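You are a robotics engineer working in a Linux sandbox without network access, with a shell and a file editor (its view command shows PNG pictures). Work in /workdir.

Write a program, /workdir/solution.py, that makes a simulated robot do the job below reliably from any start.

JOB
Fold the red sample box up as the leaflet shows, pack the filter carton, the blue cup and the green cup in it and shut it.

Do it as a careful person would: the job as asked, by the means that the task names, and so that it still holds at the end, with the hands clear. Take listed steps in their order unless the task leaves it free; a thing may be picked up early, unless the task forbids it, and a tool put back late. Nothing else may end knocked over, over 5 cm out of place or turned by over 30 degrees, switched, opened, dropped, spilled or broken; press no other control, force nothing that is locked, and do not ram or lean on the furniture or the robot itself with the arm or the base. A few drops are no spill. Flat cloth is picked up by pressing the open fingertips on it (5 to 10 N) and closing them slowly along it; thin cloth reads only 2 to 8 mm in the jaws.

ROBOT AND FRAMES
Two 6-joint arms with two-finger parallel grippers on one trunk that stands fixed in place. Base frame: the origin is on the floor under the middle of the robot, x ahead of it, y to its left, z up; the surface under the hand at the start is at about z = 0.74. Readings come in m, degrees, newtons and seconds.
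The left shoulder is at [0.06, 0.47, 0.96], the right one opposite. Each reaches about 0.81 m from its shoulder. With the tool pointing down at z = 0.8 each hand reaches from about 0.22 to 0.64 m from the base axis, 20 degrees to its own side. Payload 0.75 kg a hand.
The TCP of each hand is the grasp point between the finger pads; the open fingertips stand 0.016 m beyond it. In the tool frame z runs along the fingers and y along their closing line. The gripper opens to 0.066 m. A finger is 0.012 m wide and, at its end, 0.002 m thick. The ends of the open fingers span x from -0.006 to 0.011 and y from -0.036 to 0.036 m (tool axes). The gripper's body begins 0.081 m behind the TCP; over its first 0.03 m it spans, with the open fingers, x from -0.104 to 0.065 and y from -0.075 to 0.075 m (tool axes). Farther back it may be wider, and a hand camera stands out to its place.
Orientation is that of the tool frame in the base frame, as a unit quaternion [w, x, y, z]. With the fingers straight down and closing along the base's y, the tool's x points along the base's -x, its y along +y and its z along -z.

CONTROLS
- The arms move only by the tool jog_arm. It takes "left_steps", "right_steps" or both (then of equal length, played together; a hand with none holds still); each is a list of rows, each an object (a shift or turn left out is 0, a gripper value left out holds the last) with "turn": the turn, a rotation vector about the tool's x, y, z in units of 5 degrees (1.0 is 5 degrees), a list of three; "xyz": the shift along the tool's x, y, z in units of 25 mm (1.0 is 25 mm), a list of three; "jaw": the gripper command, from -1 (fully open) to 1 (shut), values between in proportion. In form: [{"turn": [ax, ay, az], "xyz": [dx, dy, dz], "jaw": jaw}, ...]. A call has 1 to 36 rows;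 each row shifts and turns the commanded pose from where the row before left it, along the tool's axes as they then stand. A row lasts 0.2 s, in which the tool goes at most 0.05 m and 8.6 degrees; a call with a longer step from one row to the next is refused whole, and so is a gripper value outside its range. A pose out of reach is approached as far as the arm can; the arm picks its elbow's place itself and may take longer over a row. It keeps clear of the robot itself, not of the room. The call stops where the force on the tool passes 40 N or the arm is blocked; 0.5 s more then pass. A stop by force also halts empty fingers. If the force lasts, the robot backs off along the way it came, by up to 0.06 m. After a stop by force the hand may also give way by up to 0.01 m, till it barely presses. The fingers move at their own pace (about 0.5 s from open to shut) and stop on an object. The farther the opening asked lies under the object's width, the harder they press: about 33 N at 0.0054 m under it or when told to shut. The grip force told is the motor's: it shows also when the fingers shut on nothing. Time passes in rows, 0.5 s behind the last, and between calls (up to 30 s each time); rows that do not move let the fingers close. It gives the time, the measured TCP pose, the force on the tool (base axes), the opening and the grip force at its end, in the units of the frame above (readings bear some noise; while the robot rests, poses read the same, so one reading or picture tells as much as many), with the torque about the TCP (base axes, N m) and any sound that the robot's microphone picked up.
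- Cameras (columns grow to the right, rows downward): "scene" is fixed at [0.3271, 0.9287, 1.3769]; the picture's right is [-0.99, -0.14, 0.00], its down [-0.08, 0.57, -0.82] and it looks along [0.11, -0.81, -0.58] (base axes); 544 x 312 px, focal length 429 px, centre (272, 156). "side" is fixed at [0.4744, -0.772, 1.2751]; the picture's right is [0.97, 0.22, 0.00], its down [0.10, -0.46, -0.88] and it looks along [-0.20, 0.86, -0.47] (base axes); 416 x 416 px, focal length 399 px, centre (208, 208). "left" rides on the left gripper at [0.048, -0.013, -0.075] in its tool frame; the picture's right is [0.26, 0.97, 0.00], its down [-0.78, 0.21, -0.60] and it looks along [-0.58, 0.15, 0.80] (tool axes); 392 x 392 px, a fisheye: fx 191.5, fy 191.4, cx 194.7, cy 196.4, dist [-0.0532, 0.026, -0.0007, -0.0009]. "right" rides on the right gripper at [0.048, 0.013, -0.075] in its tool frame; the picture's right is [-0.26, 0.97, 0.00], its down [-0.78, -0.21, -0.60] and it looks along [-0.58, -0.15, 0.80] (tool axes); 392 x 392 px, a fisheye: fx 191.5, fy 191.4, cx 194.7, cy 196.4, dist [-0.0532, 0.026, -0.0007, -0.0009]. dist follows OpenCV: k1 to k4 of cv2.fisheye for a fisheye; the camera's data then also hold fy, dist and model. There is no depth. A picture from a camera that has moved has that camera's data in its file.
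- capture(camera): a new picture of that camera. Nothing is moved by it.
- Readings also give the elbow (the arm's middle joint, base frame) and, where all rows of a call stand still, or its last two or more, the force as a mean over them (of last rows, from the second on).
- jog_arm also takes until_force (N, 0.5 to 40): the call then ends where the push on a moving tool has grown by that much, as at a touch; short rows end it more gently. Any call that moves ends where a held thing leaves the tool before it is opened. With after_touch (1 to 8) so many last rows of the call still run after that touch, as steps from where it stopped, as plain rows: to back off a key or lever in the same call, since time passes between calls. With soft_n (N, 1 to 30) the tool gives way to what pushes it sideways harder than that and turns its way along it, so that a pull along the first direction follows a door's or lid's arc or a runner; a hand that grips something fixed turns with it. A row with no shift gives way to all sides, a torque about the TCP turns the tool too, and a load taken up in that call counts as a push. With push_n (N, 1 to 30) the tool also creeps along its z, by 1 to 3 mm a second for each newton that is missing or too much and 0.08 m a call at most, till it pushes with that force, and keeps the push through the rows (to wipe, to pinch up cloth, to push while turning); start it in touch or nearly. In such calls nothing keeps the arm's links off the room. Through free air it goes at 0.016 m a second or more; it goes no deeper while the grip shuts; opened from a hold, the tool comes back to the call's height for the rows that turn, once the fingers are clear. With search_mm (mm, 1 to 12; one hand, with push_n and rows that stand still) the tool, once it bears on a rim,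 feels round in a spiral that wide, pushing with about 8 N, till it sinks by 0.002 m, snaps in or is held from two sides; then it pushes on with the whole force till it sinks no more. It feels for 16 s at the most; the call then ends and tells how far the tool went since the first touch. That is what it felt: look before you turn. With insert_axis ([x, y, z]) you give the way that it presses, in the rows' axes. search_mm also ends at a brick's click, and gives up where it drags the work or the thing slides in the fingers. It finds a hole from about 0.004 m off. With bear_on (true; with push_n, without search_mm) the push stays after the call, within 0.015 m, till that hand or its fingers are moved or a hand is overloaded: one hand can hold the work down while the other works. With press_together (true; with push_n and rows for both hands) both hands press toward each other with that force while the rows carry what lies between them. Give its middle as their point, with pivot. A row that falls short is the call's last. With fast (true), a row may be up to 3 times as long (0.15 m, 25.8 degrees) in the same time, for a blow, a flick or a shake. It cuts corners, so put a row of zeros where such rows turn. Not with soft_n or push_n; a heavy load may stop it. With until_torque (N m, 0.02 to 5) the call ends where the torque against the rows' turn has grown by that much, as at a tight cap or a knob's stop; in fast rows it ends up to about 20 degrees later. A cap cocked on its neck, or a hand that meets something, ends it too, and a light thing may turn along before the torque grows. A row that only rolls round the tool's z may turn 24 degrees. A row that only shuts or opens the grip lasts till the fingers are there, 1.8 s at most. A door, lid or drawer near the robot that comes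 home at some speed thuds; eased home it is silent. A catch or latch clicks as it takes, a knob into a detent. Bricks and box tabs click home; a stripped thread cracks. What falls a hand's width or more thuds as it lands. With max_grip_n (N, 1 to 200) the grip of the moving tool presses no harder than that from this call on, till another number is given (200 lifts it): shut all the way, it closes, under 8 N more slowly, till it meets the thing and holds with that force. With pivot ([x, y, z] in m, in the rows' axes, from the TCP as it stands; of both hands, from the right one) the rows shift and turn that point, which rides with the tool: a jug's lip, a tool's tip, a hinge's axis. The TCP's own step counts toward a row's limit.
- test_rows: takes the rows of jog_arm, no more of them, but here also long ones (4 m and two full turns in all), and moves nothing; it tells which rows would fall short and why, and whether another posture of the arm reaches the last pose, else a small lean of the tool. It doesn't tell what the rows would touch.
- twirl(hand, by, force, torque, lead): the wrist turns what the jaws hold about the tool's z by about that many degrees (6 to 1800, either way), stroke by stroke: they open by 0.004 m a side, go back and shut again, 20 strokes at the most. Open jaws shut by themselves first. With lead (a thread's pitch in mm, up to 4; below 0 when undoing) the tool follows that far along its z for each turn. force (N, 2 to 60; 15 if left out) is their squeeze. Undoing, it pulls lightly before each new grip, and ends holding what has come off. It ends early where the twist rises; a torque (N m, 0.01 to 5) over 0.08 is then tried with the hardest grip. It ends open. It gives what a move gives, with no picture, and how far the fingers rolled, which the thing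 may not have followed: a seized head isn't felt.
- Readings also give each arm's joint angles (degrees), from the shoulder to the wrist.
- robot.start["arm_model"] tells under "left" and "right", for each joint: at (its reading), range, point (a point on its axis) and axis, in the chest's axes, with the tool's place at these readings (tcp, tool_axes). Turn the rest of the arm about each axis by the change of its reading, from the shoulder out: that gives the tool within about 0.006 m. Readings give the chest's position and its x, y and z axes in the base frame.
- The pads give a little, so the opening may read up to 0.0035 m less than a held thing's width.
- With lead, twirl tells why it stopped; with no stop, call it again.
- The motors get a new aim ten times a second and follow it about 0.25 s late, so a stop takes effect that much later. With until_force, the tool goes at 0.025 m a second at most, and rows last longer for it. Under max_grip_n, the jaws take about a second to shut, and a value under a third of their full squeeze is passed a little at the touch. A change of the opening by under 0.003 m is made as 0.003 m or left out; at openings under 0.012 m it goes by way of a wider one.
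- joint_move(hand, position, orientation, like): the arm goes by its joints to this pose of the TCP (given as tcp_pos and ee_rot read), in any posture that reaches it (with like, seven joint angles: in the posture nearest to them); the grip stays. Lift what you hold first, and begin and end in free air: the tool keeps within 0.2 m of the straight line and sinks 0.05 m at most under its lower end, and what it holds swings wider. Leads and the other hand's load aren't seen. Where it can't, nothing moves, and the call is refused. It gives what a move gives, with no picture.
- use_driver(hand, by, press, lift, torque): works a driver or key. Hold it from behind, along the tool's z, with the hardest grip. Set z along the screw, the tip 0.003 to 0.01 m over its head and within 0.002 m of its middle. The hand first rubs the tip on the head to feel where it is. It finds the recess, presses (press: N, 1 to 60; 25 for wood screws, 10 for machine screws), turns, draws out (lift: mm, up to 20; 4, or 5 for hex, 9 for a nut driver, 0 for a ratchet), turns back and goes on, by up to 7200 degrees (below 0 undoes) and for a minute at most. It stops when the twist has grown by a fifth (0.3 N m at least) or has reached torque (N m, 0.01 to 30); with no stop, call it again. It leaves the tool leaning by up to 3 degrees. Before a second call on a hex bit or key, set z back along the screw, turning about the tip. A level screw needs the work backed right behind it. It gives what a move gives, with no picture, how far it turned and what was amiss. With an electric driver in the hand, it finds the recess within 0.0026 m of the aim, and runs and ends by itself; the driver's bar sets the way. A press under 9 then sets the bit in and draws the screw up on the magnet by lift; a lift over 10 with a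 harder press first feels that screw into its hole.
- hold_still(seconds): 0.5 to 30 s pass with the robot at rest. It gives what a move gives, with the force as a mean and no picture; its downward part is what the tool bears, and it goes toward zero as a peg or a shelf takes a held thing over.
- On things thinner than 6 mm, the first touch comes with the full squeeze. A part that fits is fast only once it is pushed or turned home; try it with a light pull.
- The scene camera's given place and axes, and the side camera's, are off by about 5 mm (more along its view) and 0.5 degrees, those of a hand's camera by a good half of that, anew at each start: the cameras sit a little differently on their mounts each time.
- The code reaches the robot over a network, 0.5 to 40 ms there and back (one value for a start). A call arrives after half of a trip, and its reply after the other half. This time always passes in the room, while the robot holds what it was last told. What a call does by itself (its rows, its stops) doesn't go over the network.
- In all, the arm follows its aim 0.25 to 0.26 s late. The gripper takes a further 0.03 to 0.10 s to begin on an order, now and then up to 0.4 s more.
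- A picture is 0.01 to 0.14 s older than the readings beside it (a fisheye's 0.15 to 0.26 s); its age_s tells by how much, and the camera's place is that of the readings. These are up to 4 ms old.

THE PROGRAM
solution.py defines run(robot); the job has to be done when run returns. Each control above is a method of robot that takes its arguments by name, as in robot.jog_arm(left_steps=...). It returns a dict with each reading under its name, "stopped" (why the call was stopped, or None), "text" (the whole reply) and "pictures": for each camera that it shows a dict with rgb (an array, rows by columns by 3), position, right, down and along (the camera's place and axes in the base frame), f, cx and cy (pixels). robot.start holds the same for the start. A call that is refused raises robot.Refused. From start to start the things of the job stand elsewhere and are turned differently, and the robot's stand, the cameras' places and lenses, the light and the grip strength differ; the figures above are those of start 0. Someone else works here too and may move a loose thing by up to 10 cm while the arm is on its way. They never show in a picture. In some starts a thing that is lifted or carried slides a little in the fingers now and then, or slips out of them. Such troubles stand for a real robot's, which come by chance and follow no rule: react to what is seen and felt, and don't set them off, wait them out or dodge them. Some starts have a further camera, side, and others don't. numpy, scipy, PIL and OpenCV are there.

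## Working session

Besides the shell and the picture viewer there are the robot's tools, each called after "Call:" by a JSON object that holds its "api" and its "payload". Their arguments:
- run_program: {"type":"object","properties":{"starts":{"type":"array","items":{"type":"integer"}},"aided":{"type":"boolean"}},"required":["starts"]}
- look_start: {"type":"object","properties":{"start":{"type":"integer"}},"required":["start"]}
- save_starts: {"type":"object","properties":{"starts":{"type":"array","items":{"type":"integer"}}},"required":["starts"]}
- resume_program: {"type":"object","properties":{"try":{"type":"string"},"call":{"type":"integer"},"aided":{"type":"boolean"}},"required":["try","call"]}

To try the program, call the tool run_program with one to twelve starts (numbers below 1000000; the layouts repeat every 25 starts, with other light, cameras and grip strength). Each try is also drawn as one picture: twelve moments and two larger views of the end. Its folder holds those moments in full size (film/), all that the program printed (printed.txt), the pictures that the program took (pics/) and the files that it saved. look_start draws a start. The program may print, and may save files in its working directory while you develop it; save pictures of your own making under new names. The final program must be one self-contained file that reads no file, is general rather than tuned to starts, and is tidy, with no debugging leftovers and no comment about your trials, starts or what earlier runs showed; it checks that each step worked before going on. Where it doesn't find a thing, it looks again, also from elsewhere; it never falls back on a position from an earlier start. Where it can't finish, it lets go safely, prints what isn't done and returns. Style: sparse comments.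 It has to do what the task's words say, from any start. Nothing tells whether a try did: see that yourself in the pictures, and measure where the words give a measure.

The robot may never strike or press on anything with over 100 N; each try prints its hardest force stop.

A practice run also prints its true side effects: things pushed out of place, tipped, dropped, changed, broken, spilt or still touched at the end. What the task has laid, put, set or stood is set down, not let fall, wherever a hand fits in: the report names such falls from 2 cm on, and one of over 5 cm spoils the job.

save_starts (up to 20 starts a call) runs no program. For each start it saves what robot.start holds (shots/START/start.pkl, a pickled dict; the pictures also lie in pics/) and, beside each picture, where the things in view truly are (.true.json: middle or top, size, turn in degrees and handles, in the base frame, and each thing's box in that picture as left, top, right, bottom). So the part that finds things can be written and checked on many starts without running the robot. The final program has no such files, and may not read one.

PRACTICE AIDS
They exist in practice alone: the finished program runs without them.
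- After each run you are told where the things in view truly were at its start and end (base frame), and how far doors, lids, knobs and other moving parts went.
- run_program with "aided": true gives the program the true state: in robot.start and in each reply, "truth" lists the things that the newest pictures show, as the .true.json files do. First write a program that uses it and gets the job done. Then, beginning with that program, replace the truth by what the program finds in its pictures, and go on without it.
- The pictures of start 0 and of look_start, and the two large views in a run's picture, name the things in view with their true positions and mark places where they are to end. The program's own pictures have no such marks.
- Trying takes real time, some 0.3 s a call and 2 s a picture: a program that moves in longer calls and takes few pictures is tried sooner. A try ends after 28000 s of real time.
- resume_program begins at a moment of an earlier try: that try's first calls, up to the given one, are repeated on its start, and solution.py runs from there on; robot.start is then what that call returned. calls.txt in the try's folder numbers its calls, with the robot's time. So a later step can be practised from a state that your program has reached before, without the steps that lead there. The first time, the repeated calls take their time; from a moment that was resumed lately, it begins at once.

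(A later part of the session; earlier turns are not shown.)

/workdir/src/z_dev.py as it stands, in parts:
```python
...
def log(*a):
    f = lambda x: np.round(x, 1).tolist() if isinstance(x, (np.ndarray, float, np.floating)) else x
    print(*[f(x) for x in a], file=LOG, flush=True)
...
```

Call:
{"api": "run_program", "payload": {"starts": [38,31,7,1,5,33,34,37], "aided": true}}

```text
start 38: the program ran to its end; ended at 788 s after 483 calls; force stops 0; side effects: none; picture: runs/083_start38/film.png
truly, at the start (base frame, m): red sample box middle [0.293, -0.046, 0.741], turned -93.0 degrees; filter carton middle [0.366, 0.231, 0.755], turned -150.0 degrees; red sample box inside top [0.295, -0.046, 0.743], turned -93.0 degrees; blue cup middle [0.408, -0.249, 0.756], turned -79.0 degrees; green cup middle [0.336, -0.307, 0.754], turned 94.0 degrees; red sample box right back ear middle [0.375, -0.167, 0.741], turned to 0.0 degrees (shut 90.0, open 0.0); red sample box left side middle [0.3, 0.07, 0.741], turned to 0.0 degrees (shut 90.0, open 0.0); red sample box right lid wing middle [0.462, -0.161, 0.741], turned to 0.0 degrees (shut 90.0, open 0.0); red sample box left front ear middle [0.21, 0.075, 0.741], turned to -0.0 degrees (shut 90.0, open 0.0); red sample box left back ear middle [0.388, 0.065, 0.741], turned to 0.0 degrees (shut 90.0, open 0.0); red sample box front wall middle [0.204, -0.041, 0.741], turned to -0.0 degrees (shut 90.0, open 0.0); red sample box right side middle [0.286, -0.162, 0.741], turned to 0.0 degrees (shut 90.0, open 0.0); red sample box back wall middle [0.382, -0.051, 0.741], turned to -0.0 degrees (shut 90.0, open 0.0); red sample box wall top middle [0.177, -0.039, 0.741], turned to -0.0 degrees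 (shut 90.0, open 0.0); red sample box inner wall middle [0.149, -0.037, 0.741], turned to -0.0 degrees (shut 90.0, open 0.0); red sample box left lid wing middle [0.474, 0.049, 0.741], turned to 0.0 degrees (shut 90.0, open 0.0)
truly, at the end (base frame, m): red sample box middle [0.379, -0.089, 0.742], turned -118.0 degrees; filter carton middle [0.337, 0.303, 0.755], turned -180.0 degrees; red sample box inside top [0.38, -0.089, 0.743], turned -118.0 degrees; blue cup middle [0.41, -0.508, 0.756], turned -107.0 degrees; green cup middle [0.324, -0.488, 0.754], turned 63.0 degrees; red sample box wall top middle [0.325, -0.06, 0.791], turned to 83.3 degrees (shut 90.0, open 0.0); red sample box left front ear middle [0.355, -0.004, 0.767], turned to 89.6 degrees (shut 90.0, open 0.0); red sample box inner wall middle [0.329, -0.061, 0.767], turned to 95.8 degrees (shut 90.0, open 0.0); red sample box front wall middle [0.322, -0.058, 0.766], turned to 89.4 degrees (shut 90.0, open 0.0); red sample box left side middle [0.423, -0.008, 0.766], turned to 89.0 degrees (shut 90.0, open 0.0); red sample box right front ear middle [0.296, -0.115, 0.767], turned to 89.6 degrees (shut 90.0, open 0.0); red sample box left back ear middle [0.465, -0.062, 0.766], turned to 85.1 degrees (shut 90.0, open 0.0); red sample box right side middle [0.335, -0.169, 0.766], turned to 89.0 degrees (shut 90.0, open 0.0); red sample box right back ear middle [0.403, -0.175, 0.766], turned to 86.1 degrees (shut 90.0, open 0.0); red sample box back wall middle [0.457, -0.131, 0.742], turned to -0.0 degrees (shut 90.0, open 0.0); red sample box lid middle [0.53, -0.17, 0.741], turned to 0.0 degrees (shut 90.0, open 0.0)
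truly, parts that move: red sample box right back ear turns from 90 (shut) to 0 (open) degrees: 0 at the start, -17.5 to 145.2 on the way, 86.1 at the end; red sample box left side turns from 90 (shut) to 0 (open) degrees: 0 at the start, 0 to 138.5 on the way, 89 at the end; red sample box right lid wing turns from 90 (shut) to 0 (open) degrees: 0 at the start, 0 to 1.3 on the way, 1.2 at the end; red sample box left front ear turns from 90 (shut) to 0 (open) degrees: -0 at the start, -8.3 to 145.1 on the way, 89.6 at the end; red sample box left back ear turns from 90 (shut) to 0 (open) degrees: 0 at the start, -8.2 to 144.1 on the way, 85.1 at the end; red sample box front wall turns from 90 (shut) to 0 (open) degrees: -0 at the start, -0 to 93.7 on the way, 89.4 at the end; red sample box right side turns from 90 (shut) to 0 (open) degrees: 0 at the start, 0 to 142.4 on the way, 89 at the end; red sample box back wall turns from 90 (shut) to 0 (open) degrees: -0 at the start, -2.3 to 1.5 on the way, -0 at the end

start 31: the program ran to its end; ended at 824 s after 506 calls; force stops 0; side effects: none; picture: runs/083_start31/film.png
truly, at the start (base frame, m): red sample box middle [0.328, -0.009, 0.741], turned -84.0 degrees; filter carton middle [0.422, 0.2, 0.755], turned 144.0 degrees; red sample box inside top [0.329, -0.009, 0.743], turned -84.0 degrees; blue cup middle [0.359, -0.197, 0.756], turned 110.0 degrees; green cup middle [0.5, -0.237, 0.754], turned 164.0 degrees; red sample box left side middle [0.315, 0.107, 0.741], turned to 0.0 degrees (shut 90.0, open 0.0); red sample box left back ear middle [0.403, 0.116, 0.741], turned to 0.0 degrees (shut 90.0, open 0.0); red sample box left front ear middle [0.226, 0.097, 0.741],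 turned to -0.0 degrees (shut 90.0, open 0.0); red sample box back wall middle [0.416, 0.001, 0.741], turned to -0.0 degrees (shut 90.0, open 0.0); red sample box front wall middle [0.239, -0.018, 0.741], turned to -0.0 degrees (shut 90.0, open 0.0); red sample box left lid wing middle [0.49, 0.115, 0.741], turned to 0.0 degrees (shut 90.0, open 0.0); red sample box wall top middle [0.212, -0.021, 0.741], turned to -0.0 degrees (shut 90.0, open 0.0); red sample box lid middle [0.499, 0.01, 0.741], turned to -0.0 degrees (shut 90.0, open 0.0); red sample box inner wall middle [0.184, -0.024, 0.741], turned to -0.0 degrees (shut 90.0, open 0.0); red sample box right side middle [0.34, -0.124, 0.741], turned to 0.0 degrees (shut 90.0, open 0.0); red sample box right front ear middle [0.251, -0.134, 0.741], turned to -0.0 degrees (shut 90.0, open 0.0)
truly, at the end (base frame, m): red sample box middle [0.376, -0.093, 0.741], turned -119.0 degrees; filter carton middle [0.335, 0.302, 0.755], turned -180.0 degrees; red sample box inside top [0.378, -0.094, 0.743], turned -119.0 degrees; blue cup middle [0.413, -0.507, 0.756], turned 68.0 degrees; green cup middle [0.327, -0.488, 0.754], turned 136.0 degrees; red sample box wall top middle [0.323, -0.063, 0.791], turned to 89.0 degrees (shut 90.0, open 0.0); red sample box left front ear middle [0.353, -0.009, 0.766], turned to 89.6 degrees (shut 90.0, open 0.0); red sample box inner wall middle [0.326, -0.065, 0.767], turned to 90.1 degrees (shut 90.0, open 0.0); red sample box front wall middle [0.32, -0.062, 0.766], turned to 89.4 degrees (shut 90.0, open 0.0); red sample box left side middle [0.42, -0.012, 0.766], turned to 89.2 degrees (shut 90.0, open 0.0); red sample box right front ear middle [0.293, -0.118, 0.766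], turned to 89.6 degrees (shut 90.0, open 0.0); red sample box left back ear middle [0.462, -0.067, 0.766], turned to 86.0 degrees (shut 90.0, open 0.0); red sample box right side middle [0.332, -0.173, 0.766], turned to 89.2 degrees (shut 90.0, open 0.0); red sample box right back ear middle [0.4, -0.179, 0.766], turned to 85.9 degrees (shut 90.0, open 0.0); red sample box back wall middle [0.454, -0.136, 0.742], turned to 0.0 degrees (shut 90.0, open 0.0); red sample box lid middle [0.527, -0.176, 0.742], turned to -0.0 degrees (shut 90.0, open 0.0)
truly, parts that move: red sample box left side turns from 90 (shut) to 0 (open) degrees: 0 at the start, 0 to 138.4 on the way, 89.2 at the end; red sample box left back ear turns from 90 (shut) to 0 (open) degrees: 0 at the start, -7.9 to 145.6 on the way, 86 at the end; red sample box left front ear turns from 90 (shut) to 0 (open) degrees: -0 at the start, -7.9 to 145.6 on the way, 89.6 at the end; red sample box back wall turns from 90 (shut) to 0 (open) degrees: -0 at the start, -1.7 to 1.8 on the way, 0 at the end; red sample box front wall turns from 90 (shut) to 0 (open) degrees: -0 at the start, -0 to 91.7 on the way, 89.4 at the end; red sample box left lid wing turns from 90 (shut) to 0 (open) degrees: 0 at the start, 0 to 0.6 on the way, 0.6 at the end; red sample box wall top turns from 90 (shut) to 0 (open) degrees: -0 at the start, -0.1 to 89 on the way, 89 at the end; red sample box lid turns from 90 (shut) to 0 (open) degrees: -0 at the start, -0.1 to 1.4 on the way, -0 at the end

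start 7: the program ran to its end; ended at 846 s after 538 calls; force stops 1, the hardest at 40 N; side effects: none; picture: runs/083_start7/film.png
truly, at the start (base frame, m): red sample box middle [0.358, -0.106, 0.741], turned -98.0 degrees; filter carton middle [0.352, 0.176, 0.755], turned -148.0 degrees; red sample box inside top [0.359, -0.106, 0.743], turned -98.0 degrees; blue cup middle [0.311, -0.347, 0.756], turned -165.0 degrees; green cup middle [0.459, -0.377, 0.754], turned 50.0 degrees; red sample box left side middle [0.375, 0.009, 0.741], turned to 0.0 degrees (shut 90.0, open 0.0); red sample box left front ear middle [0.286, 0.022, 0.741], turned to -0.0 degrees (shut 90.0, open 0.0); red sample box left back ear middle [0.462, -0.004, 0.741], turned to 0.0 degrees (shut 90.0, open 0.0); red sample box front wall middle [0.27, -0.093, 0.741], turned to -0.0 degrees (shut 90.0, open 0.0); red sample box wall top middle [0.242, -0.089, 0.741], turned to -0.0 degrees (shut 90.0, open 0.0); red sample box back wall middle [0.445, -0.119, 0.741], turned to -0.0 degrees (shut 90.0, open 0.0); red sample box inner wall middle [0.215, -0.085, 0.741], turned to -0.0 degrees (shut 90.0, open 0.0); red sample box left lid wing middle [0.546, -0.028, 0.741], turned to 0.0 degrees (shut 90.0, open 0.0); red sample box lid middle [0.528, -0.132, 0.741], turned to -0.0 degrees (shut 90.0, open 0.0); red sample box right side middle [0.34, -0.221, 0.741], turned to 0.0 degrees (shut 90.0, open 0.0); red sample box right front ear middle [0.251, -0.208, 0.741], turned to -0.0 degrees (shut 90.0, open 0.0)
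truly, at the end (base frame, m): red sample box middle [0.377, -0.095, 0.742], turned -119.0 degrees; filter carton middle [0.346, 0.296, 0.755], turned 180.0 degrees; red sample box inside top [0.379, -0.096, 0.743], turned -119.0 degrees; blue cup middle [0.41, -0.513, 0.756], turned 168.0 degrees; green cup middle [0.319, -0.492, 0.754], turned 37.0 degrees; red sample box wall top middle [0.324, -0.065, 0.791], turned to 86.7 degrees (shut 90.0, open 0.0); red sample box inner wall middle [0.327, -0.067, 0.767], turned to 92.4 degrees (shut 90.0, open 0.0); red sample box front wall middle [0.321, -0.064, 0.766], turned to 89.4 degrees (shut 90.0, open 0.0); red sample box left side middle [0.422, -0.014, 0.766], turned to 89.1 degrees (shut 90.0, open 0.0); red sample box left back ear middle [0.463, -0.069, 0.766], turned to 86.3 degrees (shut 90.0, open 0.0); red sample box right side middle [0.333, -0.175, 0.766], turned to 89.1 degrees (shut 90.0, open 0.0); red sample box back wall middle [0.455, -0.138, 0.742], turned to -0.0 degrees (shut 90.0, open 0.0); red sample box right back ear middle [0.401, -0.181, 0.766], turned to 86.1 degrees (shut 90.0, open 0.0); red sample box lid middle [0.528, -0.178, 0.742], turned to -0.0 degrees (shut 90.0, open 0.0); red sample box left lid wing middle [0.581, -0.087, 0.742], turned to 0.6 degrees (shut 90.0, open 0.0); red sample box right lid wing middle [0.48, -0.271, 0.742], turned to 0.5 degrees (shut 90.0, open 0.0)
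truly, parts that move: red sample box left side turns from 90 (shut) to 0 (open) degrees: 0 at the start, 0 to 140.5 on the way, 89.1 at the end; red sample box left front ear turns from 90 (shut) to 0 (open) degrees: -0 at the start, -12.5 to 145.6 on the way, 89.6 at the end; red sample box left back ear turns from 90 (shut) to 0 (open) degrees: 0 at the start, -12.4 to 145.9 on the way, 86.3 at the end; red sample box front wall turns from 90 (shut) to 0 (open) degrees: -0 at the start, -0 to 91.8 on the way, 89.4 at the end; red sample box wall top turns from 90 (shut) to 0 (open) degrees: -0 at the start, -0.1 to 86.7 on the way, 86.7 at the end; red sample box back wall turns from 90 (shut) to 0 (open) degrees: -0 at the start, -1.8 to 1.5 on the way, -0 at the end; red sample box inner wall turns from 90 (shut) to 0 (open) degrees: -0 at the start, -0.1 to 116.7 on the way, 92.4 at the end; red sample box left lid wing turns from 90 (shut) to 0 (open) degrees: 0 at the start, 0 to 0.7 on the way, 0.6 at the end

start 1: the program ran to its end; ended at 744 s after 432 calls; force stops 0; side effects: none; picture: runs/083_start1/film.png
truly, at the start (base frame, m): red sample box middle [0.368, -0.151, 0.741], turned -58.0 degrees; filter carton middle [0.369, 0.102, 0.755], turned -177.0 degrees; red sample box inside top [0.369, -0.15, 0.743], turned -58.0 degrees; blue cup middle [0.602, -0.297, 0.756], turned -9.0 degrees; green cup middle [0.466, -0.361, 0.754], turned -52.0 degrees; red sample box left side middle [0.307, -0.052, 0.741], turned to 0.0 degrees (shut 90.0, open 0.0); red sample box left back ear middle [0.382, -0.006, 0.741], turned to 0.0 degrees (shut 90.0, open 0.0); red sample box left front ear middle [0.23, -0.099, 0.741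], turned to -0.0 degrees (shut 90.0, open 0.0); red sample box right front ear middle [0.352, -0.297, 0.741], turned to -0.0 degrees (shut 90.0, open 0.0); red sample box right side middle [0.429, -0.25, 0.741], turned to 0.0 degrees (shut 90.0, open 0.0); red sample box left lid wing middle [0.462, 0.03, 0.741], turned to 0.0 degrees (shut 90.0, open 0.0); red sample box back wall middle [0.443, -0.104, 0.741], turned to -0.0 degrees (shut 90.0, open 0.0); red sample box front wall middle [0.292, -0.198, 0.741], turned to -0.0 degrees (shut 90.0, open 0.0); red sample box wall top middle [0.268, -0.212, 0.741], turned to -0.0 degrees (shut 90.0, open 0.0); red sample box right back ear middle [0.504, -0.204, 0.741], turned to 0.0 degrees (shut 90.0, open 0.0); red sample box inner wall middle [0.245, -0.227, 0.741], turned to -0.0 degrees (shut 90.0, open 0.0)
truly, at the end (base frame, m): red sample box middle [0.374, -0.091, 0.742], turned -119.0 degrees; filter carton middle [0.341, 0.299, 0.755], turned -180.0 degrees; red sample box inside top [0.375, -0.092, 0.743], turned -119.0 degrees; blue cup middle [0.407, -0.509, 0.756], turned 13.0 degrees; green cup middle [0.321, -0.489, 0.754], turned -66.0 degrees; red sample box left front ear middle [0.351, -0.007, 0.766], turned to 89.6 degrees (shut 90.0, open 0.0); red sample box wall top middle [0.32, -0.062, 0.791], turned to 89.3 degrees (shut 90.0, open 0.0); red sample box inner wall middle [0.324, -0.064, 0.766], turned to 89.9 degrees (shut 90.0, open 0.0); red sample box front wall middle [0.317, -0.06, 0.766], turned to 89.4 degrees (shut 90.0, open 0.0); red sample box left side middle [0.418, -0.011, 0.766], turned to 89.2 degrees (shut 90.0, open 0.0); red sample box right front ear middle [0.29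, -0.116, 0.766], turned to 89.6 degrees (shut 90.0, open 0.0); red sample box left back ear middle [0.46, -0.065, 0.766], turned to 85.6 degrees (shut 90.0, open 0.0); red sample box right side middle [0.329, -0.172, 0.766], turned to 89.2 degrees (shut 90.0, open 0.0); red sample box back wall middle [0.451, -0.134, 0.742], turned to 0.0 degrees (shut 90.0, open 0.0); red sample box right back ear middle [0.397, -0.178, 0.766], turned to 86.1 degrees (shut 90.0, open 0.0); red sample box lid middle [0.524, -0.175, 0.742], turned to -0.0 degrees (shut 90.0, open 0.0)
truly, parts that move: red sample box left side turns from 90 (shut) to 0 (open) degrees: 0 at the start, 0 to 141.9 on the way, 89.2 at the end; red sample box left back ear turns from 90 (shut) to 0 (open) degrees: 0 at the start, -15.9 to 144.9 on the way, 85.6 at the end; red sample box left front ear turns from 90 (shut) to 0 (open) degrees: -0 at the start, -15.9 to 146 on the way, 89.6 at the end; red sample box right front ear turns from 90 (shut) to 0 (open) degrees: -0 at the start, -14.5 to 145.9 on the way, 89.6 at the end; red sample box right side turns from 90 (shut) to 0 (open) degrees: 0 at the start, 0 to 141.5 on the way, 89.2 at the end; red sample box left lid wing turns from 90 (shut) to 0 (open) degrees: 0 at the start, 0 to 0.8 on the way, 0.8 at the end; red sample box back wall turns from 90 (shut) to 0 (open) degrees: -0 at the start, -1.6 to 1.4 on the way, 0 at the end; red sample box front wall turns from 90 (shut) to 0 (open) degrees: -0 at the start, -0 to 92.4 on the way, 89.4 at the end

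start 5: the program ran to its end; ended at 771 s after 466 calls; force stops 0; side effects: none; picture: runs/083_start5/film.png
truly, at the start (base frame, m): red sample box middle [0.314, -0.082, 0.741], turned -93.0 degrees; filter carton middle [0.392, 0.245, 0.755], turned -46.0 degrees; red sample box inside top [0.316, -0.082, 0.743], turned -93.0 degrees; blue cup middle [0.278, -0.294, 0.756], turned 40.0 degrees; green cup middle [0.506, -0.28, 0.754], turned 159.0 degrees; red sample box right back ear middle [0.396, -0.202, 0.741], turned to 0.0 degrees (shut 90.0, open 0.0); red sample box left side middle [0.32, 0.034, 0.741], turned to 0.0 degrees (shut 90.0, open 0.0); red sample box left front ear middle [0.231, 0.039, 0.741], turned to -0.0 degrees (shut 90.0, open 0.0); red sample box right lid wing middle [0.484, -0.196, 0.741], turned to 0.0 degrees (shut 90.0, open 0.0); red sample box left back ear middle [0.408, 0.029, 0.741], turned to 0.0 degrees (shut 90.0, open 0.0); red sample box right side middle [0.308, -0.198, 0.741], turned to 0.0 degrees (shut 90.0, open 0.0); red sample box front wall middle [0.226, -0.077, 0.741], turned to -0.0 degrees (shut 90.0, open 0.0); red sample box wall top middle [0.198, -0.076, 0.741], turned to -0.0 degrees (shut 90.0, open 0.0); red sample box inner wall middle [0.17, -0.074, 0.741], turned to -0.0 degrees (shut 90.0, open 0.0); red sample box back wall middle [0.403, -0.086, 0.741], turned to -0.0 degrees (shut 90.0, open 0.0); red sample box left lid wing middle [0.495, 0.014, 0.741], turned to 0.0 degrees (shut 90.0, open 0.0)
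truly, at the end (base frame, m): red sample box middle [0.379, -0.093, 0.742], turned -120.0 degrees; filter carton middle [0.341, 0.297, 0.755], turned -1.0 degrees; red sample box inside top [0.38, -0.094, 0.743], turned -120.0 degrees; blue cup middle [0.319, -0.492, 0.756], turned 1.0 degrees; green cup middle [0.41, -0.513, 0.754], turned 137.0 degrees; red sample box wall top middle [0.326, -0.063, 0.791], turned to 89.3 degrees (shut 90.0, open 0.0); red sample box left front ear middle [0.356, -0.009, 0.766], turned to 89.6 degrees (shut 90.0, open 0.0); red sample box inner wall middle [0.329, -0.065, 0.766], turned to 89.9 degrees (shut 90.0, open 0.0); red sample box front wall middle [0.323, -0.061, 0.766], turned to 89.4 degrees (shut 90.0, open 0.0); red sample box left side middle [0.424, -0.013, 0.766], turned to 89.2 degrees (shut 90.0, open 0.0); red sample box right front ear middle [0.295, -0.118, 0.766], turned to 89.6 degrees (shut 90.0, open 0.0); red sample box left back ear middle [0.465, -0.068, 0.766], turned to 86.0 degrees (shut 90.0, open 0.0); red sample box right side middle [0.333, -0.173, 0.766], turned to 89.2 degrees (shut 90.0, open 0.0); red sample box right back ear middle [0.401, -0.18, 0.766], turned to 87.0 degrees (shut 90.0, open 0.0); red sample box back wall middle [0.456, -0.137, 0.742], turned to 0.0 degrees (shut 90.0, open 0.0); red sample box lid middle [0.529, -0.178, 0.742], turned to -0.0 degrees (shut 90.0, open 0.0)
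truly, parts that move: red sample box right back ear turns from 90 (shut) to 0 (open) degrees: 0 at the start, -12.8 to 146.6 on the way, 87 at the end; red sample box left side turns from 90 (shut) to 0 (open) degrees: 0 at the start, 0 to 142.6 on the way, 89.2 at the end; red sample box left front ear turns from 90 (shut) to 0 (open) degrees: -0 at the start, -18.1 to 144.8 on the way, 89.6 at the end; red sample box right lid wing turns from 90 (shut) to 0 (open) degrees: 0 at the start, 0 to 0.5 on the way, 0.5 at the end; red sample box left back ear turns from 90 (shut) to 0 (open) degrees: 0 at the start, -18.1 to 145.2 on the way, 86 at the end; red sample box right side turns from 90 (shut) to 0 (open) degrees: 0 at the start, 0 to 140.7 on the way, 89.2 at the end; red sample box front wall turns from 90 (shut) to 0 (open) degrees: -0 at the start, -0 to 91.9 on the way, 89.4 at the end; red sample box wall top turns from 90 (shut) to 0 (open) degrees: -0 at the start, -0.1 to 89.3 on the way, 89.3 at the end

start 33: the program ran to its end; ended at 992 s after 596 calls; force stops 1, the hardest at 40 N; side effects: none; picture: runs/083_start33/film.png
truly, at the start (base frame, m): red sample box middle [0.328, -0.089, 0.741], turned -95.0 degrees; filter carton middle [0.333, 0.151, 0.755], turned -65.0 degrees; red sample box inside top [0.329, -0.089, 0.743], turned -95.0 degrees; blue cup middle [0.324, -0.28, 0.756], turned 107.0 degrees; green cup middle [0.378, -0.363, 0.754], turned -174.0 degrees; red sample box left side middle [0.337, 0.027, 0.741], turned to 0.0 degrees (shut 90.0, open 0.0); red sample box left back ear middle [0.425, 0.02, 0.741], turned to 0.0 degrees (shut 90.0, open 0.0); red sample box left front ear middle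 [0.247, 0.034, 0.741], turned to -0.0 degrees (shut 90.0, open 0.0); red sample box back wall middle [0.416, -0.096, 0.741], turned to -0.0 degrees (shut 90.0, open 0.0); red sample box front wall middle [0.239, -0.082, 0.741], turned to -0.0 degrees (shut 90.0, open 0.0); red sample box left lid wing middle [0.511, 0.002, 0.741], turned to 0.0 degrees (shut 90.0, open 0.0); red sample box wall top middle [0.211, -0.079, 0.741], turned to -0.0 degrees (shut 90.0, open 0.0); red sample box lid middle [0.5, -0.102, 0.741], turned to -0.0 degrees (shut 90.0, open 0.0); red sample box inner wall middle [0.184, -0.077, 0.741], turned to -0.0 degrees (shut 90.0, open 0.0); red sample box right side middle [0.319, -0.204, 0.741], turned to 0.0 degrees (shut 90.0, open 0.0); red sample box right back ear middle [0.407, -0.211, 0.741], turned to 0.0 degrees (shut 90.0, open 0.0)
truly, at the end (base frame, m): red sample box middle [0.378, -0.101, 0.742], turned -121.0 degrees; filter carton middle [0.336, 0.301, 0.755], turned 0.0 degrees; red sample box inside top [0.38, -0.101, 0.743], turned -121.0 degrees; blue cup middle [0.408, -0.509, 0.756], turned 74.0 degrees; green cup middle [0.314, -0.489, 0.754], turned -177.0 degrees; red sample box wall top middle [0.326, -0.069, 0.791], turned to 88.5 degrees (shut 90.0, open 0.0); red sample box inner wall middle [0.329, -0.071, 0.767], turned to 90.6 degrees (shut 90.0, open 0.0); red sample box front wall middle [0.323, -0.067, 0.766], turned to 89.4 degrees (shut 90.0, open 0.0); red sample box left side middle [0.425, -0.022, 0.766], turned to 89.2 degrees (shut 90.0, open 0.0); red sample box left back ear middle [0.465, -0.078, 0.766], turned to 85.4 degrees (shut 90.0, open 0.0); red sample box right side middle [0.331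, -0.179, 0.766], turned to 89.2 degrees (shut 90.0, open 0.0); red sample box right back ear middle [0.398, -0.188, 0.766], turned to 86.5 degrees (shut 90.0, open 0.0); red sample box back wall middle [0.454, -0.146, 0.742], turned to 0.0 degrees (shut 90.0, open 0.0); red sample box lid middle [0.526, -0.189, 0.742], turned to -0.0 degrees (shut 90.0, open 0.0); red sample box left lid wing middle [0.582, -0.101, 0.742], turned to 0.4 degrees (shut 90.0, open 0.0); red sample box right lid wing middle [0.474, -0.281, 0.742], turned to 0.4 degrees (shut 90.0, open 0.0)
truly, parts that move: red sample box left side turns from 90 (shut) to 0 (open) degrees: 0 at the start, 0 to 140.5 on the way, 89.2 at the end; red sample box left back ear turns from 90 (shut) to 0 (open) degrees: 0 at the start, -12.2 to 144.9 on the way, 85.4 at the end; red sample box left front ear turns from 90 (shut) to 0 (open) degrees: -0 at the start, -12.3 to 146 on the way, 89.6 at the end; red sample box back wall turns from 90 (shut) to 0 (open) degrees: -0 at the start, -0.8 to 1.8 on the way, 0 at the end; red sample box front wall turns from 90 (shut) to 0 (open) degrees: -0 at the start, -0 to 92.5 on the way, 89.4 at the end; red sample box left lid wing turns from 90 (shut) to 0 (open) degrees: 0 at the start, 0 to 0.5 on the way, 0.4 at the end; red sample box wall top turns from 90 (shut) to 0 (open) degrees: -0 at the start, -0.1 to 97.5 on the way, 88.5 at the end; red sample box lid turns from 90 (shut) to 0 (open) degrees: -0 at the start, -0.1 to 1.1 on the way, -0 at the end

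start 34: the program ran to its end; ended at 908 s after 525 calls; force stops 1, the hardest at 40 N; side effects: none; picture: runs/083_start34/film.png
truly, at the start (base frame, m): red sample box middle [0.351, -0.117, 0.741], turned -85.0 degrees; filter carton middle [0.356, 0.235, 0.755], turned 58.0 degrees; red sample box inside top [0.353, -0.117, 0.743], turned -85.0 degrees; blue cup middle [0.556, -0.301, 0.756], turned -119.0 degrees; green cup middle [0.346, -0.327, 0.754], turned -68.0 degrees; red sample box right side middle [0.361, -0.233, 0.741], turned to 0.0 degrees (shut 90.0, open 0.0); red sample box right back ear middle [0.449, -0.225, 0.741], turned to 0.0 degrees (shut 90.0, open 0.0); red sample box left front ear middle [0.252, -0.009, 0.741], turned to -0.0 degrees (shut 90.0, open 0.0); red sample box right front ear middle [0.272, -0.241, 0.741], turned to -0.0 degrees (shut 90.0, open 0.0); red sample box left side middle [0.341, -0.001, 0.741], turned to 0.0 degrees (shut 90.0, open 0.0); red sample box right lid wing middle [0.535, -0.207, 0.741], turned to 0.0 degrees (shut 90.0, open 0.0); red sample box left back ear middle [0.429, 0.006, 0.741], turned to 0.0 degrees (shut 90.0, open 0.0); red sample box back wall middle [0.44, -0.109, 0.741], turned to -0.0 degrees (shut 90.0, open 0.0); red sample box front wall middle [0.263, -0.125, 0.741], turned to -0.0 degrees (shut 90.0, open 0.0); red sample box wall top middle [0.235, -0.127, 0.741], turned to -0.0 degrees (shut 90.0, open 0.0); red sample box inner wall middle [0.208, -0.13, 0.741], turned to -0.0 degrees (shut 90.0, open 0.0)
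truly, at the end (base frame, m): red sample box middle [0.379, -0.095, 0.742], turned -119.0 degrees; filter carton middle [0.34, 0.297, 0.755], turned 0.0 degrees; red sample box inside top [0.38, -0.096, 0.743], turned -119.0 degrees; blue cup middle [0.406, -0.514, 0.756], turned -137.0 degrees; green cup middle [0.32, -0.493, 0.754], turned -95.0 degrees; red sample box left front ear middle [0.356, -0.01, 0.766], turned to 89.6 degrees (shut 90.0, open 0.0); red sample box wall top middle [0.325, -0.065, 0.791], turned to 89.9 degrees (shut 90.0, open 0.0); red sample box inner wall middle [0.329, -0.067, 0.766], turned to 89.2 degrees (shut 90.0, open 0.0); red sample box front wall middle [0.322, -0.063, 0.766], turned to 89.4 degrees (shut 90.0, open 0.0); red sample box left side middle [0.423, -0.015, 0.766], turned to 89.2 degrees (shut 90.0, open 0.0); red sample box right front ear middle [0.295, -0.12, 0.766], turned to 89.6 degrees (shut 90.0, open 0.0); red sample box left back ear middle [0.465, -0.069, 0.766], turned to 85.7 degrees (shut 90.0, open 0.0); red sample box right side middle [0.334, -0.175, 0.766], turned to 89.2 degrees (shut 90.0, open 0.0); red sample box back wall middle [0.456, -0.138, 0.742], turned to 0.1 degrees (shut 90.0, open 0.0); red sample box right back ear middle [0.402, -0.182, 0.766], turned to 85.9 degrees (shut 90.0, open 0.0); red sample box lid middle [0.529, -0.179, 0.742], turned to -0.1 degrees (shut 90.0, open 0.0)
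truly, parts that move: red sample box right side turns from 90 (shut) to 0 (open) degrees: 0 at the start, 0 to 141 on the way, 89.2 at the end; red sample box right back ear turns from 90 (shut) to 0 (open) degrees: 0 at the start, -13.3 to 144.8 on the way, 85.9 at the end; red sample box left front ear turns from 90 (shut) to 0 (open) degrees: -0 at the start, -12.7 to 145.9 on the way, 89.6 at the end; red sample box right front ear turns from 90 (shut) to 0 (open) degrees: -0 at the start, -13.4 to 146.7 on the way, 89.6 at the end; red sample box left side turns from 90 (shut) to 0 (open) degrees: 0 at the start, -0.1 to 140.6 on the way, 89.2 at the end; red sample box right lid wing turns from 90 (shut) to 0 (open) degrees: 0 at the start, 0 to 0.6 on the way, 0.6 at the end; red sample box left back ear turns from 90 (shut) to 0 (open) degrees: 0 at the start, -12.7 to 145.1 on the way, 85.7 at the end; red sample box back wall turns from 90 (shut) to 0 (open) degrees: -0 at the start, -1.3 to 1.9 on the way, 0.1 at the end

start 37: the program ran to its end; ended at 794 s after 483 calls; force stops 0; side effects: none; picture: runs/083_start37/film.png
truly, at the start (base frame, m): red sample box middle [0.273, -0.142, 0.741], turned -73.0 degrees; filter carton middle [0.328, 0.147, 0.755], turned -89.0 degrees; red sample box inside top [0.274, -0.141, 0.743], turned -73.0 degrees; blue cup middle [0.498, -0.306, 0.756], turned -31.0 degrees; green cup middle [0.382, -0.339, 0.754], turned 172.0 degrees; red sample box left back ear middle [0.324, -0.005, 0.741], turned to 0.0 degrees (shut 90.0, open 0.0); red sample box left side middle [0.239, -0.03, 0.741], turned to 0.0 degrees (shut 90.0, open 0.0); red sample box left lid wing middle [0.41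, 0.009, 0.741], turned to 0.0 degrees (shut 90.0, open 0.0); red sample box back wall middle [0.358, -0.116, 0.741], turned to -0.0 degrees (shut 90.0, open 0.0); red sample box left front ear middle [0.153, -0.056, 0.741], turned to -0.0 degrees (shut 90.0, open 0.0); red sample box lid middle [0.438, -0.092, 0.741], turned to -0.0 degrees (shut 90.0, open 0.0); red sample box front wall middle [0.188, -0.167, 0.741], turned to -0.0 degrees (shut 90.0, open 0.0); red sample box wall top middle [0.161, -0.175, 0.741], turned to -0.0 degrees (shut 90.0, open 0.0); red sample box lid flap middle [0.513, -0.07, 0.741], turned to 0.0 degrees (shut 90.0, open 0.0); red sample box inner wall middle [0.135, -0.183, 0.741], turned to -0.0 degrees (shut 90.0, open 0.0); red sample box right back ear middle [0.39, -0.227, 0.741], turned to 0.0 degrees (shut 90.0, open 0.0)
truly, at the end (base frame, m): red sample box middle [0.375, -0.094, 0.741], turned -119.0 degrees; filter carton middle [0.342, 0.299, 0.755], turned 0.0 degrees; red sample box inside top [0.377, -0.095, 0.743], turned -119.0 degrees; blue cup middle [0.408, -0.509, 0.756], turned -51.0 degrees; green cup middle [0.317, -0.49, 0.754], turned 151.0 degrees; red sample box wall top middle [0.322, -0.064, 0.791], turned to 86.4 degrees (shut 90.0, open 0.0); red sample box inner wall middle [0.325, -0.066, 0.767], turned to 92.8 degrees (shut 90.0, open 0.0); red sample box front wall middle [0.319, -0.062, 0.766], turned to 89.4 degrees (shut 90.0, open 0.0); red sample box left side middle [0.42, -0.014, 0.766], turned to 89.1 degrees (shut 90.0, open 0.0); red sample box right front ear middle [0.291, -0.119, 0.766], turned to 89.6 degrees (shut 90.0, open 0.0); red sample box left back ear middle [0.461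, -0.068, 0.766], turned to 85.8 degrees (shut 90.0, open 0.0); red sample box right side middle [0.33, -0.174, 0.766], turned to 89.1 degrees (shut 90.0, open 0.0); red sample box back wall middle [0.453, -0.137, 0.742], turned to 0.0 degrees (shut 90.0, open 0.0); red sample box right back ear middle [0.398, -0.181, 0.766], turned to 86.4 degrees (shut 90.0, open 0.0); red sample box lid middle [0.525, -0.178, 0.742], turned to -0.0 degrees (shut 90.0, open 0.0); red sample box left lid wing middle [0.579, -0.088, 0.742], turned to 0.6 degrees (shut 90.0, open 0.0)
truly, parts that move: red sample box left back ear turns from 90 (shut) to 0 (open) degrees: 0 at the start, -17.4 to 145.2 on the way, 85.8 at the end; red sample box left side turns from 90 (shut) to 0 (open) degrees: 0 at the start, 0 to 142.4 on the way, 89.1 at the end; red sample box left lid wing turns from 90 (shut) to 0 (open) degrees: 0 at the start, 0 to 0.7 on the way, 0.6 at the end; red sample box back wall turns from 90 (shut) to 0 (open) degrees: -0 at the start, -1.7 to 1.8 on the way, 0 at the end; red sample box left front ear turns from 90 (shut) to 0 (open) degrees: -0 at the start, -17.4 to 146.4 on the way, 89.6 at the end; red sample box lid turns from 90 (shut) to 0 (open) degrees: -0 at the start, -0.1 to 1.4 on the way, -0 at the end; red sample box front wall turns from 90 (shut) to 0 (open) degrees: -0 at the start, -0 to 91.2 on the way, 89.4 at the end; red sample box wall top turns from 90 (shut) to 0 (open) degrees: -0 at the start, -0.1 to 86.4 on the way, 86.4 at the end
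```

```bash
cd /workdir; cat > Q <<'E'
#!/bin/bash
# ./Q run# : one-line digests per start: troubles, prise attempts, top/inner history
for d in runs/$1_start*; do echo "== $(basename $d) $(grep END $d/log.txt)"
grep -E "SHORT|TROUBLE|NOT DONE|LOST|File|STEP|TIGHT" $d/log.txt | awk '/^STEP/{s=$2; next} {print "  S" s, $0}' | cut -c1-110 | head -8
awk '/^STEP [45] /{f=1; printf " |"} /^STEP 6 /{f=0} f&&/ prising /{if(match($0,/s[LR]=[0-9]+/)){v=substr($0,RSTART+3,RLENGTH-3); if(v+0>m)m=v+0}} f&&/ prised|TROUBLE stopped/{printf " %d%s", m, (/TROUBLE/?"!":""); m=0} END{printf "  "}' $d/log.txt
awk '/^STEP 10 /{f=1} /^STEP 11 /{f=0} f&&/HEARD/{printf "CLICK "} f&&/ (roll|pinched|rock|eased|done) /{if(match($0,/front=[0-9]+/))a=substr($0,RSTART+6,RLENGTH-6); if(match($0,/top=[0-9]+/))b=substr($0,RSTART+4,RLENGTH-4); if(match($0,/inner=[0-9]+/))c=substr($0,RSTART+6,RLENGTH-6); if(b>10&&$2!="rock")printf "%s%s/%s/%s ", ($2=="roll"?"":$2":"),a,b,c} END{print ""}' $d/log.txt; done
E
chmod +x Q; ./Q 083
```

```text
== 083_start1 END 432 744.1 real 451
 | 25 | 41  70/2/1 91/8/7 92/19/13 91/36/13 91/56/13 88/76/13 85/94/13 88/96/16 88/95/26 88/96/42 88/97/47 88/97/54 88/97/59 pinched:90/71/109 CLICK eased:90/88/92 done:89/89/90 
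== 083_start31 END 506 823.9 real 482
 | 25 51 | 24 46  70/2/2 91/8/7 92/20/13 92/34/13 92/55/13 89/71/16 89/79/18 91/74/38 90/79/46 88/82/56 88/81/64 88/81/72 88/81/77 pinched:90/71/109 CLICK eased:90/86/93 done:90/89/90 
== 083_start33 END 596 991.9 real 628
  S4 TROUBLE the side is too low for a finger
  S10 TROUBLE stopped in row 2 (left hand): the force on the tool passed its limit at 40 N (the readings are f
 | 40 58 | 40  70/2/2 91/8/6 92/17/13 92/32/13 91/53/13 91/55/11 91/55/11 67/55/11 80/32/2 87/38/4 87/48/7 90/57/12 86/78/13 85/93/13 85/90/25 88/97/28 88/98/38 88/98/43 88/98/49 89/98/58 pinched:89/83/81 CLICK eased:90/85/94 done:90/88/91 
== 083_start34 END 525 908.2 real 561
  S4 TROUBLE stopped in row 1 (right hand): the force on the tool passed its limit at 40 N (the readings are f
  S6 NOT DONE
 | 25 0! 50 | 40  70/2/2 91/9/7 92/20/13 91/36/13 91/54/13 88/78/13 88/92/13 88/98/17 88/98/27 88/98/43 88/98/52 88/98/58 88/98/61 pinched:88/88/74 CLICK eased:90/89/90 done:89/90/89 
== 083_start37 END 483 794.0 real 486
 | 25 56 | 41  70/2/2 91/9/7 91/21/13 91/35/13 91/58/13 87/79/13 89/80/16 91/74/38 91/77/49 88/81/61 88/81/72 88/81/77 88/81/82 pinched:90/71/110 CLICK eased:90/83/96 done:89/86/93 
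== 083_start38 END 483 787.9 real 465
 | 25 48 | 41  70/2/2 91/8/6 94/15/12 94/30/12 94/52/12 94/57/21 93/50/38 93/50/42 92/49/46 92/34/69 91/29/78 91/21/89 88/52/96 pinched:90/59/120 eased:90/69/106 CLICK eased:90/82/97 done:89/83/96 
== 083_start5 END 466 771.1 real 459
 | 16 47 | 40  70/2/1 91/8/6 92/18/13 92/34/13 91/55/13 87/76/13 88/80/16 91/75/35 90/79/47 88/82/59 88/82/69 88/82/73 88/83/78 pinched:90/71/109 CLICK eased:90/88/92 done:90/89/90 
== 083_start7 END 538 846.4 real 542
  S5 TROUBLE stopped in row 1 (right hand): the force on the tool passed its limit at 40 N (the readings are f
 | 17 48 | 0! 40  70/2/2 91/8/7 92/20/13 92/34/13 92/56/13 87/74/17 88/69/32 90/63/54 87/65/65 87/64/78 87/63/84 88/63/89 88/63/94 pinched:90/67/113 eased:90/70/104 CLICK eased:90/82/97 done:89/87/92 
```

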